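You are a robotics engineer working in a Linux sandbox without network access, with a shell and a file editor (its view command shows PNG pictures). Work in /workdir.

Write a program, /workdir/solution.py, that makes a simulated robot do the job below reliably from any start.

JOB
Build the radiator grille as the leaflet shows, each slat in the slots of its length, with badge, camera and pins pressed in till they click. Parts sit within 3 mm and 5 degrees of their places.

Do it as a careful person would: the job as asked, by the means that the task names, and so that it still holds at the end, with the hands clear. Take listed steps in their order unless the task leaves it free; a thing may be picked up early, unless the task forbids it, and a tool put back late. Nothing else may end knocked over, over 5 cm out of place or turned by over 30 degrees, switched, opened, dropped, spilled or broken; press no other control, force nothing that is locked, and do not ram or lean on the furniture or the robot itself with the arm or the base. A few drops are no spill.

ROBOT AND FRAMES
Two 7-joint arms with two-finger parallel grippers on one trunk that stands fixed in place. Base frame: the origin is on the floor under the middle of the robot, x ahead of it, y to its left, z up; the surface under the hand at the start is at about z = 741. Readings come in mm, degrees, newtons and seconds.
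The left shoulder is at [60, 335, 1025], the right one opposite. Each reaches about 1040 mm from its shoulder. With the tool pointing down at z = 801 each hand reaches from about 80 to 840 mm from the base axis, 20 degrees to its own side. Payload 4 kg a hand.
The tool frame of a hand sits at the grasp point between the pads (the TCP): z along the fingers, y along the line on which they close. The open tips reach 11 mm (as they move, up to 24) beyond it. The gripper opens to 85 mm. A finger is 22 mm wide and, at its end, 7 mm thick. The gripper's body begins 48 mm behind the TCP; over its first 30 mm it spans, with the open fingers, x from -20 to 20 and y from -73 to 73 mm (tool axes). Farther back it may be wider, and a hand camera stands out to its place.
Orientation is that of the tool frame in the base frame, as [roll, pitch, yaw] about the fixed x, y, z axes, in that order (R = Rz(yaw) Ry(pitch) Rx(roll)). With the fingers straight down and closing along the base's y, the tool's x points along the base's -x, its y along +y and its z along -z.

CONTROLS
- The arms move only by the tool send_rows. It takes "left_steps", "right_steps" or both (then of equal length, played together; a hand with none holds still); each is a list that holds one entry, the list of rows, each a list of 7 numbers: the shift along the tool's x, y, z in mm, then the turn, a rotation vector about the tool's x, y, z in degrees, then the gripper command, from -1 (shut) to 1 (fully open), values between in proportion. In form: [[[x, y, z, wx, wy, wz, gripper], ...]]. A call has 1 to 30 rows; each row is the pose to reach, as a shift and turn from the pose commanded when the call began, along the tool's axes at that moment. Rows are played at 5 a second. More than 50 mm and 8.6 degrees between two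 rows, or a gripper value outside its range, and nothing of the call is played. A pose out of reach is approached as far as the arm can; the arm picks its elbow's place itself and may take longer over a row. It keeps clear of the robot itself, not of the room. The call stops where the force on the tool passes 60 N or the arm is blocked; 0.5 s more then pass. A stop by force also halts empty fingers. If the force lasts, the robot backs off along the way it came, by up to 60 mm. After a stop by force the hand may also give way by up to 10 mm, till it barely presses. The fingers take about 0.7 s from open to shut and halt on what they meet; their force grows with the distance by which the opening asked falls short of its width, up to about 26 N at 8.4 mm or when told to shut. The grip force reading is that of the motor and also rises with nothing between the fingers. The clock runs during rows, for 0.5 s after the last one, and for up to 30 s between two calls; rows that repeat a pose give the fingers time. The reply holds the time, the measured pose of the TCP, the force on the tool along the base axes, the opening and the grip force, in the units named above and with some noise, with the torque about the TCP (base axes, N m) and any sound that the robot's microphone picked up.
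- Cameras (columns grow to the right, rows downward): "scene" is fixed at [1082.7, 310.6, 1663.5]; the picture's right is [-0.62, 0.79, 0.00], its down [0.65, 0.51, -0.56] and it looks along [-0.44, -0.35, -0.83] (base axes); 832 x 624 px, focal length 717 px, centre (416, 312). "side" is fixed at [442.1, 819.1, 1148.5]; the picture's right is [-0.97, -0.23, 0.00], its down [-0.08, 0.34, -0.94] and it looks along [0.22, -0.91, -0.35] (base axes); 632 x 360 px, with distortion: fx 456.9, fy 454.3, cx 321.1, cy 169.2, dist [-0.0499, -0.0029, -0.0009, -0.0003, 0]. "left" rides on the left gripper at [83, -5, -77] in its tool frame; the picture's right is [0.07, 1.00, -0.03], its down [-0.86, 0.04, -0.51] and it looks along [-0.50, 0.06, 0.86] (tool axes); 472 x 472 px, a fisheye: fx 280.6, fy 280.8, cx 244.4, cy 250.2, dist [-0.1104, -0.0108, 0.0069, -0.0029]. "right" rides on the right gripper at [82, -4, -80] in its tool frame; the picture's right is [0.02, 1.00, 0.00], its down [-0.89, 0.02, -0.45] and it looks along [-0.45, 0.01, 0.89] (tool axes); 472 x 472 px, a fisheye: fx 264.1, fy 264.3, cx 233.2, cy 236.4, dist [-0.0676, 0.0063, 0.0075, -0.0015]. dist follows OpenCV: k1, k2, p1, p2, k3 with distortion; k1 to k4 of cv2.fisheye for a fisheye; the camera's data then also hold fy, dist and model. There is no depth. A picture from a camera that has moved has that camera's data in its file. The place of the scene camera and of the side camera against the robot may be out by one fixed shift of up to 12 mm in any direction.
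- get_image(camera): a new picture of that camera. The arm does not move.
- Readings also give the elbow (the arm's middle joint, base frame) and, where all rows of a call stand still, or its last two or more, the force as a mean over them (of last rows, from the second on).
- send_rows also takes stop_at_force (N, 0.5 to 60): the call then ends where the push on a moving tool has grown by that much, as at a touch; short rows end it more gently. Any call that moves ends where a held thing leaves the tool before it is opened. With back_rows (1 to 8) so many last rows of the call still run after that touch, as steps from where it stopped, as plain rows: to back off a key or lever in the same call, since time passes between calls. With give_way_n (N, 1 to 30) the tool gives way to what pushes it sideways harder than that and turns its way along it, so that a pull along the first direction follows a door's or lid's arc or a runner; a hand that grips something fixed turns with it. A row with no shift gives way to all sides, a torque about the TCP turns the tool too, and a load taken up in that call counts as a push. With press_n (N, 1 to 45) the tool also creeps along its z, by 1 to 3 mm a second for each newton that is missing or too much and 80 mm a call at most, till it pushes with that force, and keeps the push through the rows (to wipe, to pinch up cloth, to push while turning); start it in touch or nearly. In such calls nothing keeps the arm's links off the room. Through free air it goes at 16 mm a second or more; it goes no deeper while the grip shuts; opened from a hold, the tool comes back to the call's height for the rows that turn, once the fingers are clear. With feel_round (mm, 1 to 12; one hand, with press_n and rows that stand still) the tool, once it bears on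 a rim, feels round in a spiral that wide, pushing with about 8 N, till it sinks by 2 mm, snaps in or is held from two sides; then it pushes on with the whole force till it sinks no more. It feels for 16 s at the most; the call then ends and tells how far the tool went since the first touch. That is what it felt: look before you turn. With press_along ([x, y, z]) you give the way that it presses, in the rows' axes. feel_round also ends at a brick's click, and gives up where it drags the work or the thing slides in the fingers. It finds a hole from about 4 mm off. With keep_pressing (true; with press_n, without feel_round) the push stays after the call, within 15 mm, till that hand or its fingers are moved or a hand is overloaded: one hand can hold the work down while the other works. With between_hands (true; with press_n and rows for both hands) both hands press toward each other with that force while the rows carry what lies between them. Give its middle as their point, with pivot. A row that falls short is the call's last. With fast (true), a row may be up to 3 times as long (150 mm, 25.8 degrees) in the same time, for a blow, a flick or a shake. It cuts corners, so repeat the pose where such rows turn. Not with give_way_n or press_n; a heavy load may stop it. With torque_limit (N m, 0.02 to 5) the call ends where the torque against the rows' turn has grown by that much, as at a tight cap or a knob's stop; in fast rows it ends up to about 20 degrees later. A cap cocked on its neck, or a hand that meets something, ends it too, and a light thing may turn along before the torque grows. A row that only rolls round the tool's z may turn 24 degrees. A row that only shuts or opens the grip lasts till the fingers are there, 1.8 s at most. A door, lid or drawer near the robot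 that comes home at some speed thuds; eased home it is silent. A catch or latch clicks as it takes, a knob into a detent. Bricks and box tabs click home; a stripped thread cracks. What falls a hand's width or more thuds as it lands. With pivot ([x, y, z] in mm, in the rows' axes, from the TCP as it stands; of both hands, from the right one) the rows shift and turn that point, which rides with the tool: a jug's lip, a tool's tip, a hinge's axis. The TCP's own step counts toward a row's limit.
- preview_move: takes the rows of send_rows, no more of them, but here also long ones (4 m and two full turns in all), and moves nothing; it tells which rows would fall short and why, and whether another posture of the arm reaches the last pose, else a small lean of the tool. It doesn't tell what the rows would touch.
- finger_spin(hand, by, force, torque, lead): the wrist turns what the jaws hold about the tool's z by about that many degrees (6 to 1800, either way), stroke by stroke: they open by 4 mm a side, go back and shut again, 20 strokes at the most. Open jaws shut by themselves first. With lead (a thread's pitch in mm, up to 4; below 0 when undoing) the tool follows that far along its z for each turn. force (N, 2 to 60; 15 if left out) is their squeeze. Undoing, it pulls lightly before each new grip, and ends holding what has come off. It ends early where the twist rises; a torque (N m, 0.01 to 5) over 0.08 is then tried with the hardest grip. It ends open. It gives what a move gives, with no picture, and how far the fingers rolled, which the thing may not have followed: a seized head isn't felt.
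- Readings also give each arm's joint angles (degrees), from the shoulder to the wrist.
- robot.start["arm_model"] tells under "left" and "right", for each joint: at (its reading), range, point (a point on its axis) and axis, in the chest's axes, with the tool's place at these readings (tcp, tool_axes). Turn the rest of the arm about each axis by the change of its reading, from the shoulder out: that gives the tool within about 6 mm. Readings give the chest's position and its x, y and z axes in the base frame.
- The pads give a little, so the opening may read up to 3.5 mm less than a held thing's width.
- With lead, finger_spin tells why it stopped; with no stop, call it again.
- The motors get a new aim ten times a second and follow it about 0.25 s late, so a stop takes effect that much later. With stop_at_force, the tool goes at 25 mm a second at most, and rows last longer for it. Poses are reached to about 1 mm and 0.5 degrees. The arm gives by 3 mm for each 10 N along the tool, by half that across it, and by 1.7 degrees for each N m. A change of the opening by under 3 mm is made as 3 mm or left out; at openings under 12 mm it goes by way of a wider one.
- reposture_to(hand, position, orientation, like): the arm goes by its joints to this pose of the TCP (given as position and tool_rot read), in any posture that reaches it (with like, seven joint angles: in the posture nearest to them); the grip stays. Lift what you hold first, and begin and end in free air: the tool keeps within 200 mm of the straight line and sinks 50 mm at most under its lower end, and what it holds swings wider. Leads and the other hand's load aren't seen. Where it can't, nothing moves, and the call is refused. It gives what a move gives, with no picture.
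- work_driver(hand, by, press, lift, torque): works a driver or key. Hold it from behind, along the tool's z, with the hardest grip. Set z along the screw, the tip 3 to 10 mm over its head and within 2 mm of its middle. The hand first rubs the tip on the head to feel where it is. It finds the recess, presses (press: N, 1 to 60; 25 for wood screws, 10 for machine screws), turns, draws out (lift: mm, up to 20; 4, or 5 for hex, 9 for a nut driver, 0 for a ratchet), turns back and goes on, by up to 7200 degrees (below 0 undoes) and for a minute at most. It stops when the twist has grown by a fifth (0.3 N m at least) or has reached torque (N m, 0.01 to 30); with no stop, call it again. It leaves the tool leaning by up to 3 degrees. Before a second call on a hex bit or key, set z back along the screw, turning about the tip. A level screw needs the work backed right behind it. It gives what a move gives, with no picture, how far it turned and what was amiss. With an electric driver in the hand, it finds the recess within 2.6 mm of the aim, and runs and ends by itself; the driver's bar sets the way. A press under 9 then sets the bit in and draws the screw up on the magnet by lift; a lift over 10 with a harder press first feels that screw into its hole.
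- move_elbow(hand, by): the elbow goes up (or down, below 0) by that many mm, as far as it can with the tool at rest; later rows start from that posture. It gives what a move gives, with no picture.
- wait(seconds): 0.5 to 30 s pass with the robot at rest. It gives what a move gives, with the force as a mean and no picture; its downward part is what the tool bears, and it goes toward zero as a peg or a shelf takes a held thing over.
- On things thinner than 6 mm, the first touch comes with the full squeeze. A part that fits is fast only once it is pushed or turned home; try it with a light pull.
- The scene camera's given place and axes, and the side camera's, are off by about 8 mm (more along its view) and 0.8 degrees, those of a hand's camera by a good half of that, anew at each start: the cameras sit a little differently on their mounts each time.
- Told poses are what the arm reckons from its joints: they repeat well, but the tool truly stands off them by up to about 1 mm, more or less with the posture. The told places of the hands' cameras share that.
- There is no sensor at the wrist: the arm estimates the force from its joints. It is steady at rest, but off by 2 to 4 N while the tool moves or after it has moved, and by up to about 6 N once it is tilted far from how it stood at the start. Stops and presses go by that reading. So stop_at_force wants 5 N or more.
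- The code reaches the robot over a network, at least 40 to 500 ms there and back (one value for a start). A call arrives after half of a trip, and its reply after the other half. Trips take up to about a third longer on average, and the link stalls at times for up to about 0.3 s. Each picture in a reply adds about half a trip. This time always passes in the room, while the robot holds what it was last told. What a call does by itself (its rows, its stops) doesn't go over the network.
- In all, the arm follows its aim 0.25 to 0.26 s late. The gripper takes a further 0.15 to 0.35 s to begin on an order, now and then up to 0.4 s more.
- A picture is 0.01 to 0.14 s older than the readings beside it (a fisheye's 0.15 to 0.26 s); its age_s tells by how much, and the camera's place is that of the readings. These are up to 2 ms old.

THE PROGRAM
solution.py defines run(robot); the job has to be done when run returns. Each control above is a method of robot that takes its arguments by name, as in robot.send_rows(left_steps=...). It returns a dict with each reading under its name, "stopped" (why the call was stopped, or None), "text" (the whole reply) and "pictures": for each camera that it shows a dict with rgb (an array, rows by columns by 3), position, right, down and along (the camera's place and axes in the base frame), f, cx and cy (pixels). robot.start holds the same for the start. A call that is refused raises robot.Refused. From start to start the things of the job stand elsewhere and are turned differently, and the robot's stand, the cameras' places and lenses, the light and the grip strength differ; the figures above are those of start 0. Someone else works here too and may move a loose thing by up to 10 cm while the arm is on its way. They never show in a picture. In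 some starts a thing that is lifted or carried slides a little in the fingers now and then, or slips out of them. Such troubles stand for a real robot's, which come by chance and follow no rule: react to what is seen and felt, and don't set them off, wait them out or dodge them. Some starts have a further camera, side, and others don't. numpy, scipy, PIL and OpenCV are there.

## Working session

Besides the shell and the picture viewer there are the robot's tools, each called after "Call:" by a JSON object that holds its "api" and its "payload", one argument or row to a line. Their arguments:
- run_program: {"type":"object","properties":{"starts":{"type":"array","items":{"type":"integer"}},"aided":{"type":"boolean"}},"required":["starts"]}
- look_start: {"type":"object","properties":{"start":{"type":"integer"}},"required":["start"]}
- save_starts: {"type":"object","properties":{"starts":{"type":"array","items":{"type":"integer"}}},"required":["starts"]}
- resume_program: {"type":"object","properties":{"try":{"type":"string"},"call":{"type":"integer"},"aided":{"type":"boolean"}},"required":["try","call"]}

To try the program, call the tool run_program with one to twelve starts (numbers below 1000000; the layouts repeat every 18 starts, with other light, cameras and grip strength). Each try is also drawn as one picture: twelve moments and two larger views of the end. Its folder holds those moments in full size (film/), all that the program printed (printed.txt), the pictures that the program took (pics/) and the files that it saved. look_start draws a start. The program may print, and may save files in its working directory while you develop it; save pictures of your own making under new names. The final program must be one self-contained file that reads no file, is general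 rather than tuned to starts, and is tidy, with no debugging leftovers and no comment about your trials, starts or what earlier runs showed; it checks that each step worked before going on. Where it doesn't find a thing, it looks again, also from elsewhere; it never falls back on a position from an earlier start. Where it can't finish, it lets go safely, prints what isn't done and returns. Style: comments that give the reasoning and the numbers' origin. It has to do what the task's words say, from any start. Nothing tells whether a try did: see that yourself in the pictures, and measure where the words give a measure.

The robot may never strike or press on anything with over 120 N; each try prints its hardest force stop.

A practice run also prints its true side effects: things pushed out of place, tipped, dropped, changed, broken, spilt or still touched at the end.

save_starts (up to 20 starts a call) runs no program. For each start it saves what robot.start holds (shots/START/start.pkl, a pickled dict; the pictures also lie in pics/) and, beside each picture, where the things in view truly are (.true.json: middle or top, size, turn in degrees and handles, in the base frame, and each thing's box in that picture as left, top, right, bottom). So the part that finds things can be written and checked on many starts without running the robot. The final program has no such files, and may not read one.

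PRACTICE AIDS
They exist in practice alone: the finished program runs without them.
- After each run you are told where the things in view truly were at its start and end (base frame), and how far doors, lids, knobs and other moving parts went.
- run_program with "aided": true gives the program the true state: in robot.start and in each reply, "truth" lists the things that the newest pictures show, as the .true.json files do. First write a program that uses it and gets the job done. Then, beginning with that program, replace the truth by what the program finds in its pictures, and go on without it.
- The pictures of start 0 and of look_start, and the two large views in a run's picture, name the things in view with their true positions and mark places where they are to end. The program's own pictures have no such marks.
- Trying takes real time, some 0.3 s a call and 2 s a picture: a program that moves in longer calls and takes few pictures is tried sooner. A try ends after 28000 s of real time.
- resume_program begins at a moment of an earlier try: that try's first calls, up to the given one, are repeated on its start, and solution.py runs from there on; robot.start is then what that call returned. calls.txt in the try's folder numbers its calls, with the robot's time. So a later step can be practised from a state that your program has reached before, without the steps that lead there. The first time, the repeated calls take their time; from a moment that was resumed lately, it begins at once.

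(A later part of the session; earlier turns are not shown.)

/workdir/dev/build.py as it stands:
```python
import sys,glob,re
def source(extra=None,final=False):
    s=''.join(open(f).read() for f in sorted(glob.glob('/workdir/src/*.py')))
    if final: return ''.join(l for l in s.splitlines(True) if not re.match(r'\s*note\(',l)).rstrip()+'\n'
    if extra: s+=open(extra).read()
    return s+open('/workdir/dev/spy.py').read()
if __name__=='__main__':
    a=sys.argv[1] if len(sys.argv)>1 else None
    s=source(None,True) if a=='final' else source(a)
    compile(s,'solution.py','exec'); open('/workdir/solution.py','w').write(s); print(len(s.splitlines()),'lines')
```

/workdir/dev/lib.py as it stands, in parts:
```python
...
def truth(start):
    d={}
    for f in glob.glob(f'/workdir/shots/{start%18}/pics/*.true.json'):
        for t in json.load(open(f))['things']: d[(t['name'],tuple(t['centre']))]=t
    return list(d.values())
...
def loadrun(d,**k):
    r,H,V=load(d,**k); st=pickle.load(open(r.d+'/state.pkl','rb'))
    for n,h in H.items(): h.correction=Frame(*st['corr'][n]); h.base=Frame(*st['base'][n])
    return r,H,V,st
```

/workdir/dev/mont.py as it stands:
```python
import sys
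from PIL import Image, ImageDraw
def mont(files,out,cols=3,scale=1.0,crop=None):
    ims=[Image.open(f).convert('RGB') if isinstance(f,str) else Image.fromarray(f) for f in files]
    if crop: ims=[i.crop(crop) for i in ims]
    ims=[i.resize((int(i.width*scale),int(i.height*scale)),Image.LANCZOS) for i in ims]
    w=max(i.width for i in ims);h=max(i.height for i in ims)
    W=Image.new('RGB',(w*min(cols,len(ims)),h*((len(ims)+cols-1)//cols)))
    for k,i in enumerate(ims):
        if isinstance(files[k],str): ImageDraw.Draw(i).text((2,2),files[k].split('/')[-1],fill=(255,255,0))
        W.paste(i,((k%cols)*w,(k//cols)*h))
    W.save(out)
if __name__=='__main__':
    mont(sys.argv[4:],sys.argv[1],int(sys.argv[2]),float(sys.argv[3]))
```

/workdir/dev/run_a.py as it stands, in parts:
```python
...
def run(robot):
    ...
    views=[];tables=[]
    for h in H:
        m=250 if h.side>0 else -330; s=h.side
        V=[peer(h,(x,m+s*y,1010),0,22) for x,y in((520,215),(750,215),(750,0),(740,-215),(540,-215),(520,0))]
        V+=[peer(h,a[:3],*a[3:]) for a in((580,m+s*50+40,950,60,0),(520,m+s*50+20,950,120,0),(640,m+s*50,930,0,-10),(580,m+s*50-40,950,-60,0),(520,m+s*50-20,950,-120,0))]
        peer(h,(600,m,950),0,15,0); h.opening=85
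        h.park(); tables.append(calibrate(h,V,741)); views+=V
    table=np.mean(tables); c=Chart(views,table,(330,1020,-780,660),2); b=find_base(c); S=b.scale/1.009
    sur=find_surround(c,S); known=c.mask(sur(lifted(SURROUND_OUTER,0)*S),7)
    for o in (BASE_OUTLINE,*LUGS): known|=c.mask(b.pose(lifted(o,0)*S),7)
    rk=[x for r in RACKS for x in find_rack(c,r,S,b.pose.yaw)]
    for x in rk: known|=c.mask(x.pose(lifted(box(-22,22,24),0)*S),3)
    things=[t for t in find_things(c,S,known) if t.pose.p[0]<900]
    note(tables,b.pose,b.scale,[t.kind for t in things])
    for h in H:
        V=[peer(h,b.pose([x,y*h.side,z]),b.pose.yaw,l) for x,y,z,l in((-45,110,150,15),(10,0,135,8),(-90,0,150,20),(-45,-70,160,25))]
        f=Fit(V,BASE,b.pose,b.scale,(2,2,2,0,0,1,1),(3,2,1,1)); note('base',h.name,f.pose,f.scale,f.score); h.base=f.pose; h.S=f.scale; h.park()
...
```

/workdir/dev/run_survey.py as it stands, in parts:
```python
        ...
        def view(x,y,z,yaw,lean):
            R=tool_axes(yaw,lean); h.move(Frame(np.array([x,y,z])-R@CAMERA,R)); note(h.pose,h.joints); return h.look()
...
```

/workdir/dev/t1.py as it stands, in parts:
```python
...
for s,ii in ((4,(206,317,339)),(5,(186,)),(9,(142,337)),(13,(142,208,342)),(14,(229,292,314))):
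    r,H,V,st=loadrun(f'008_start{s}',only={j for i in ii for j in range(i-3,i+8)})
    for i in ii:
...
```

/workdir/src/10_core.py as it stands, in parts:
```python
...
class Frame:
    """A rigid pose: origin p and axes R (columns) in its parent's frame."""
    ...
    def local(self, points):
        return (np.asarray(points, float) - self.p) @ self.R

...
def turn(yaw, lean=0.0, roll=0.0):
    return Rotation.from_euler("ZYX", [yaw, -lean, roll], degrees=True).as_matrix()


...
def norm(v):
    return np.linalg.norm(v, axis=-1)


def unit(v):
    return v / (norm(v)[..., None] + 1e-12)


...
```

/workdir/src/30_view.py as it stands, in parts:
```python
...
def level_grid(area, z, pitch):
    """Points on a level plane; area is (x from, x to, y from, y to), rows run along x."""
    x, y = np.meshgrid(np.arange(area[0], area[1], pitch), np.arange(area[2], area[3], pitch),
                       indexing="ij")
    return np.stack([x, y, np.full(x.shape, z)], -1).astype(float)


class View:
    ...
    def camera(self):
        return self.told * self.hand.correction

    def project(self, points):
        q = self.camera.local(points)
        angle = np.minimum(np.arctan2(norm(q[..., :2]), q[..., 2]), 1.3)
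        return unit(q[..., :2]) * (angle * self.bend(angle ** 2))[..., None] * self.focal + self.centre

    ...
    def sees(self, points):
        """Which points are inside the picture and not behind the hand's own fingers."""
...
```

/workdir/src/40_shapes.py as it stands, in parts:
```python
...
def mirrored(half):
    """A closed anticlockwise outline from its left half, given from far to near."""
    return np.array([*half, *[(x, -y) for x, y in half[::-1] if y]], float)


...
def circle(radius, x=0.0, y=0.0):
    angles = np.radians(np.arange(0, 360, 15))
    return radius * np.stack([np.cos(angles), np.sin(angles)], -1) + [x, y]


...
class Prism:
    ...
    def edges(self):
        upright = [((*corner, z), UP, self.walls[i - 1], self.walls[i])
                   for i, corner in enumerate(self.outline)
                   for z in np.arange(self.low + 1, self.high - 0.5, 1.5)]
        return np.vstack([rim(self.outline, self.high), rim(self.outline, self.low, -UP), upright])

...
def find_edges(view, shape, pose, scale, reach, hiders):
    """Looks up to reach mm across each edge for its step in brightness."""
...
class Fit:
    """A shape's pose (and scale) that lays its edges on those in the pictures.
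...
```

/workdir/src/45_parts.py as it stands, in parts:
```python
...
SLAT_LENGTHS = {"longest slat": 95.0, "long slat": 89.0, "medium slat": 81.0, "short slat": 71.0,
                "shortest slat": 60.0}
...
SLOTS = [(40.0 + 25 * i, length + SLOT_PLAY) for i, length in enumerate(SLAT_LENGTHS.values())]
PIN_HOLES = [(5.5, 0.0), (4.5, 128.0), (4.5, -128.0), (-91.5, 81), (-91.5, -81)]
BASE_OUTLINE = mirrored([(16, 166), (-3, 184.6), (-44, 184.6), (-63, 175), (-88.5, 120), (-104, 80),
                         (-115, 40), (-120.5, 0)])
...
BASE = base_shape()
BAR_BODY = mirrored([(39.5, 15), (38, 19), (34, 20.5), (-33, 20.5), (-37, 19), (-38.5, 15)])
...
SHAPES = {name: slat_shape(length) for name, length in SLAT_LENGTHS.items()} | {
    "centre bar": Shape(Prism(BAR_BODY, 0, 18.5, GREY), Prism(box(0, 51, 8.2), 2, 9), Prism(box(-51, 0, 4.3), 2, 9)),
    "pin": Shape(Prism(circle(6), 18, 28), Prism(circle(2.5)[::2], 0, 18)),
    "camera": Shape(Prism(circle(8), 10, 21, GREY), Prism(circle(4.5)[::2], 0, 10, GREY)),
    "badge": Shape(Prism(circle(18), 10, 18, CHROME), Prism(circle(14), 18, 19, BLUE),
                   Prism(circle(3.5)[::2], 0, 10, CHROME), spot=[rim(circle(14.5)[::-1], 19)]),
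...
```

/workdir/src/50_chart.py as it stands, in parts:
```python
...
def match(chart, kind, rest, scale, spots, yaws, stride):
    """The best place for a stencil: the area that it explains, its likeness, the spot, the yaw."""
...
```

View /workdir/v/m.png

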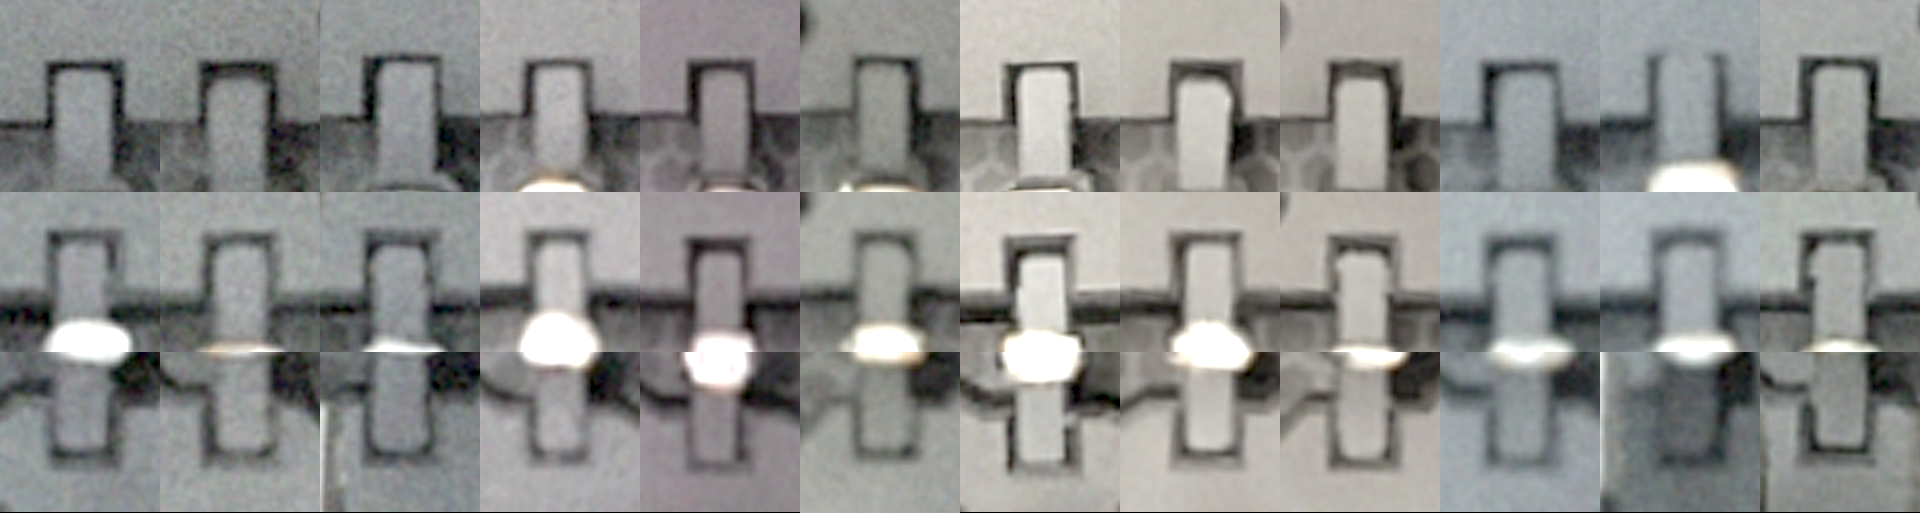

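```bash
cd /workdir
for s in 4 5 9 13 14; do grep -E "base (left|right)" runs/008_start$s/notes.txt | tr '\n' ' '; echo; grep -E "HOVER" runs/008_start$s/notes.txt | sed -E 's/.*HOVER <(\[[^]]*\]) [^>]*> ([0-9.]*).*/\1\2/' | tr '\n' ' '; echo; done; cd dev; cat > t_avg.py <<'E'
from lib import *
import re
acc=0;W=0
for s in (2,4,5,9,13,14):
    r,H,V,st=loadrun(f'008_start{s}',upto=106,only=range(80,106))
    for i,v in V.items():
        if i<81: continue
        f=Fit([v],BASE,v.hand.base,st['BS'],(1,1,.3,0,0,.3),(2,1,1))
        for m in (1,-1):
            P=f.pose(level_grid((-125,22,-12,190),0,.125)[::-1,::-1]*st['BS']*[1,m,1])
            w=np.clip(unit(v.camera.p-P[::8,::8])[...,2]-.8,0,1)*v.sees(P[::8,::8])
            if w.max()==0: continue
            w=cv2.resize(w,P.shape[1::-1])
            im=cv2.remap(v.grey,v.project(P).astype(np.float32),None,cv2.INTER_CUBIC).astype(float)
            acc=acc+im*w; W=W+w
    print(s,st['BS'],[t for t in truth(s) if 'surround' in t['name']][0]['size'][0]/363,[(h.base.p[2]-st['table'])/st['BS'] for h in H.values()])
im=cv2.cvtColor(np.uint8(np.clip(acc/(W+1e-9)*3.3,0,255)),cv2.COLOR_GRAY2RGB)
for x in range(-120,22,10): cv2.putText(im,str(x),(0,(22-x)*8+4),0,.4,(255,0,0))
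for y in range(-10,190,10): cv2.putText(im,str(y),((190-y)*8-10,10),0,.4,(255,0,0))
for p in BASE.edges[:,0]: cv2.circle(im,(int(round((190-p[1])*8-1)),int(round((22-p[0])*8-1))),1,(0,255,0),-1)
Image.fromarray(im).save('/workdir/v/m.png')
E
python t_avg.py
```

```text
[92] base left <[748.69, -91.61, 772.49] -2.11> 1.16 0.78 [105] base right <[748.32, -92.08, 773.27] -2.04> 1.16 0.81 
[-0.12, -0.46, 0.09]0.85 [-0.1, -0.49, -0.05]0.86 [0.15, 0.52, -0.0]0.83 [0.21, -0.19, -0.14]0.88 [0.2, 0.79, 0.12]0.83 [-0.17, 0.74, 0.04]0.7 [0.24, 0.63, -0.04]0.86 [-0.27, 0.49, 0.01]0.68 [0.07, 0.96, -0.07]0.82 [0.34, 0.3, 0.02]0.57 [-0.05, -0.22, 0.03]0.68 
[92] base left <[744.75, -11.06, 770.03] 2.79> 1.01 0.8 [105] base right <[744.23, -10.71, 770.3] 2.81> 1.01 0.8 
[-0.17, -0.23, -0.18]0.91 [-0.08, -0.26, -0.12]0.88 [0.01, 0.18, -0.04]0.93 [-0.01, -0.65, -0.21]0.84 [-0.13, -0.08, -0.04]0.89 [-0.22, 0.03, -0.13]0.84 [-0.33, 0.45, -0.07]0.88 [-0.08, 0.6, 0.03]0.78 [-0.22, 0.53, -0.16]0.9 [-0.23, 0.01, -0.07]0.67 [-0.31, 0.39, -0.07]0.68 
[92] base left <[732.6, -10.15, 763.27] 3.05> 1.01 0.82 [105] base right <[731.51, -10.52, 763.0] 3.04> 1.01 0.81 
[-0.2, -0.42, -0.39]0.89 [-0.14, -0.8, -0.5]0.89 [-0.11, 0.12, -0.17]0.92 [-0.25, -0.36, -0.08]0.82 [-0.13, 0.04, -0.19]0.91 [-0.38, 0.2, -0.14]0.68 [-0.28, 0.39, -0.0]0.88 [-0.34, 0.03, -0.01]0.73 [-0.49, 0.63, -0.15]0.91 [-0.2, 0.09, -0.0]0.65 [-0.26, 0.47, -0.05]0.78 
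[92] base left <[758.52, -24.11, 757.5] 3.02> 1.08 0.78 [105] base right <[758.78, -25.43, 756.97] 3.25> 1.08 0.77 
[-0.12, -0.65, -0.35]0.92 [-0.05, -1.0, -0.47]0.88 [-0.23, 0.31, -0.06]0.89 [-0.29, -0.92, -0.36]0.79 [-0.03, 0.17, -0.05]0.84 [-0.59, -1.16, -0.17]0.9 [-0.44, 0.34, -0.0]0.88 [-0.33, 0.45, 0.02]0.79 [-0.35, 0.73, -0.09]0.9 [-0.51, -0.02, -0.03]0.77 [0.04, 0.55, -0.06]0.59 
[92] base left <[757.03, -29.89, 759.57] 0.97> 1.16 0.79 [105] base right <[756.9, -29.92, 760.01] 1.09> 1.16 0.75 
[-0.44, 0.08, 0.05]0.83 [-0.2, 0.11, 0.06]0.88 [0.31, 0.26, -0.11]0.85 [0.05, -0.54, -0.36]0.86 [0.16, 0.44, -0.13]0.83 [-0.24, 0.25, -0.09]0.71 [-0.46, 0.31, -0.02]0.83 [-0.52, 0.3, 0.04]0.74 [0.61, 0.34, -0.05]0.85 [0.16, 0.5, -0.01]0.73 [-0.29, -0.43, -0.0]0.57 
2 1.0099015727903562 1.0 [np.float64(22.483832544403345), np.float64(23.05396789740288)]
4 1.1584847020775033 1.1487603305785123 [np.float64(22.16839653083585), np.float64(22.838826993814067)]
5 1.0084655362291826 1.0 [np.float64(22.603985188397097), np.float64(22.87418413402401)]
9 1.0114487569425847 1.002754820936639 [np.float64(23.273311597758337), np.float64(23.005354288258253)]
13 1.0821005872123786 1.0743801652892562 [np.float64(23.229499717087318), np.float64(22.743275295113758)]
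14 1.1607365019110298 1.1515151515151516 [np.float64(22.76024205798282), np.float64(23.136087485480687)]
```

View /workdir/v/m.png

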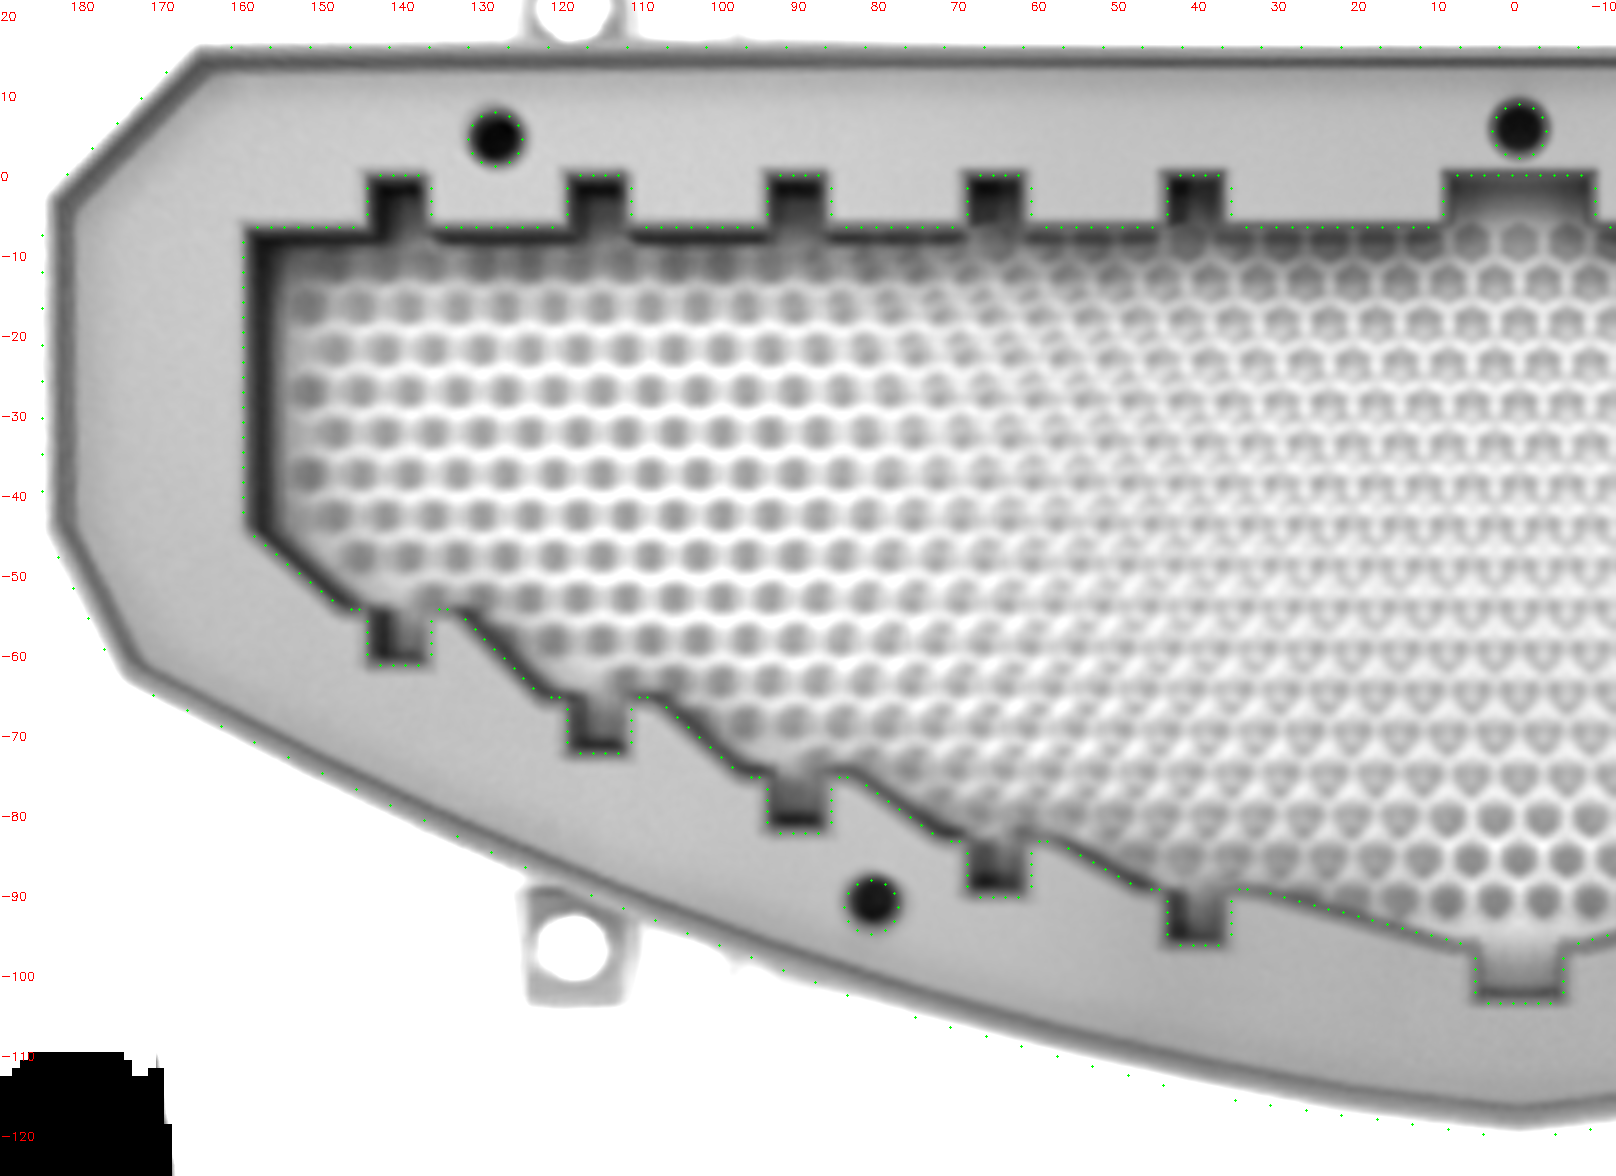

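```bash
cd /workdir/dev; cat >> lib.py <<'E'
def measured(view,shape,pose,scale,hiders=(),reach=1.5):
    """rows: model point (3), seen point at the same height (2), mirrored to y>=0"""
    f=find_edges(view,shape,pose,scale,reach,hiders); f=f[f[:,10]>.7]
    e=pose.local(view.camera.p)/scale; q=pose.local(f[:,3:6])/scale
    q=e+(q-e)*((f[:,2]-e[2])/(q[:,2]-e[2]))[:,None]
    return np.column_stack([f[:,:3],q[:,:2]])
def fold(M): M=M.copy(); s=np.where(M[:,1]<0,-1,1); M[:,1]*=s; M[:,4]*=s; return M
def fitcircle(M,c,r=5):
    q=M[norm(M[:,:2]-c)<r][:,3:]
    return least_squares(lambda x:norm(q-x[:2])-x[2],[*c,r*.7],loss='soft_l1',f_scale=.3).x
def fitpoly(M,half,z):
    """moves the corners of a half outline onto the seen points"""
    half=np.array(half,float); M=M[np.abs(M[:,2]-z)<.01]
    def segs(h): o=mirrored([tuple(p) for p in h]); return o,np.roll(o,-1,0)
    a,b=segs(half); t=np.clip(((M[:,None,:2]-a)*(b-a)).sum(-1)/((b-a)**2).sum(-1),0,1); d=norm(a+t[...,None]*(b-a)-M[:,None,:2]); k=d.argmin(1); ok=d.min(1)<.1; q=M[ok,3:]; k=k[ok]
    def res(x):
        h=half+x.reshape(-1,2)*np.column_stack([np.ones(len(half)),half[:,1]!=0]); a,b=segs(h); u=unit(b-a)[k]; w=q-a[k]
        return np.r_[u[:,0]*w[:,1]-u[:,1]*w[:,0],x*.3]
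    return (half+least_squares(res,np.zeros(half.size),loss='soft_l1',f_scale=.3).x.reshape(-1,2)).round(1).tolist()
E
cat > t1.py <<'E'
from lib import *
import re
M=[];SL={}
for s in (2,4,5,9,13,14):
    r,H,V,st=loadrun(f'008_start{s}'); S=st['BS']
    for i,v in V.items():
        if 81<=i<106:
            f=Fit([v],BASE,v.hand.base,S,(1,1,.3,0,0,.3),(2,1,1)); M.append(measured(v,BASE,f.pose,S))
    for l in open(r.d+'/notes.txt'):
        m=re.match(r'\[(\d+)\] PART (\w+ \w+) \w+ \d+ <(\[.*?\]) (\S+)> <(\[.*?\]) (\S+)> (\S+)',l)
        if m and abs(float(m[6]))<90: SL.setdefault(m[2],[]).append(measured(V[int(m[1])],SHAPES[m[2]],Frame(eval(m[5]),turn(float(m[6]))),S)); print(m[7],end=' ')
M=fold(np.vstack(M)); print()
print('outline',fitpoly(M,BASE_OUTLINE[:8],2.5))
for h in PIN_HOLES:
    if h[1]>=0: print(h,fitcircle(M,h))
med=lambda c,k:round(float(np.median(M[c,k])),2)
for y,L in SLOTS+[(0,103.5)]:
    w=4 if y else 5.5; c=np.abs(M[:,1]-y)<w-.5
    print(y,'far',med(c&(M[:,0]==0),3),'near',med(c&(np.abs(M[:,0]+L)<.01),3),'shoulder',y and med((np.abs(M[:,0]+L-7)<.01),3),'sides',[med((M[:,1]==y+d)&c2,4) for c2 in(M[:,0]>-9,M[:,0]<-20) for d in(-4,4) if y])
print('far edge',med(M[:,0]==-6.5,3),'end',med(M[:,1]==159.5,4),med(M[:,1]==9.5,4),med(M[:,1]==5.5,4))
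for k,L in SLAT_LENGTHS.items():
    M=fold(np.vstack(SL[k])); print(k,[med(M[:,0]==x,3) for x in(L/2,-L/2,L/2-13,13-L/2)],med(M[:,1]==2.7,4),med(M[:,1]==3.7,4))
M=fold(np.vstack(SL['centre bar'])); print(fitpoly(M,BAR_BODY[:6],18.5),[med(M[:,0]==x,3) for x in(51,-51)],med(M[:,1]==8.2,4),med(M[:,1]==4.3,4))
E
python t1.py
```

```text
0.91 0.88 0.86 0.73 0.83 0.7 0.84 0.87 0.74 0.97 0.85 0.94 0.9 0.91 0.73 0.85 0.83 0.9 0.84 0.86 0.98 0.93 0.9 0.92 0.91 0.9 0.87 0.91 0.89 0.81 0.89 0.98 0.94 0.87 0.88 0.91 0.87 0.88 0.88 0.87 0.88 0.8 0.95 0.88 0.85 0.89 0.9 0.89 0.89 0.87 0.88 0.85 0.91 0.97 0.92 0.89 0.82 0.87 0.9 0.87 0.91 0.84 0.9 0.82 
outline [[16.0, 165.2], [-2.9, 184.1], [-43.1, 184.3], [-63.4, 173.9], [-87.4, 123.4], [-102.2, 82.3], [-114.1, 38.5], [-119.3, 0.0]]
(5.5, 0.0) [5.49 0.21 3.2 ]
(4.5, 128.0) [  4.77 128.02   3.05]
(-91.5, 81) [-90.44  80.46   3.34]
40.0 far 0.1 near -96.03 shoulder -89.51 sides [36.73, 44.14, 36.63, 44.08]
65.0 far 0.1 near -89.8 shoulder -83.32 sides [61.64, 68.98, 61.38, 69.07]
90.0 far 0.03 near -81.66 shoulder -75.16 sides [86.43, 93.96, 86.33, 93.96]
115.0 far 0.04 near -71.98 shoulder -65.42 sides [nan, 118.91, nan, 118.9]
140.0 far -0.03 near -60.65 shoulder -54.09 sides [nan, 143.92, nan, 143.87]
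0 far 0.12 near -102.95 shoulder 0 sides []
far edge -6.41 end 159.19 9.42 5.62
longest slat [47.12, -47.12, 33.07, -33.49] 2.71 3.54
long slat [43.87, -44.04, 30.23, -30.41] 2.72 3.52
medium slat [39.95, -40.15, 26.12, -26.56] 2.74 3.54
short slat [35.05, -35.17, 21.2, -21.63] 2.73 3.54
shortest slat [29.42, -29.75, 15.99, -16.29] 2.78 3.53
[[39.1, 15.3], [37.7, 18.7], [34.3, 20.2], [-33.3, 20.1], [-36.8, 18.9], [-38.5, 15.5]] [50.82, -50.29] 8.25 4.55
numpy/_core/fromnumeric.py:3860: RuntimeWarning: Mean of empty slice.
  return _methods._mean(a, axis=axis, dtype=dtype,
numpy/_core/_methods.py:144: RuntimeWarning: invalid value encountered in scalar divide
  ret = ret.dtype.type(ret / rcount)
```

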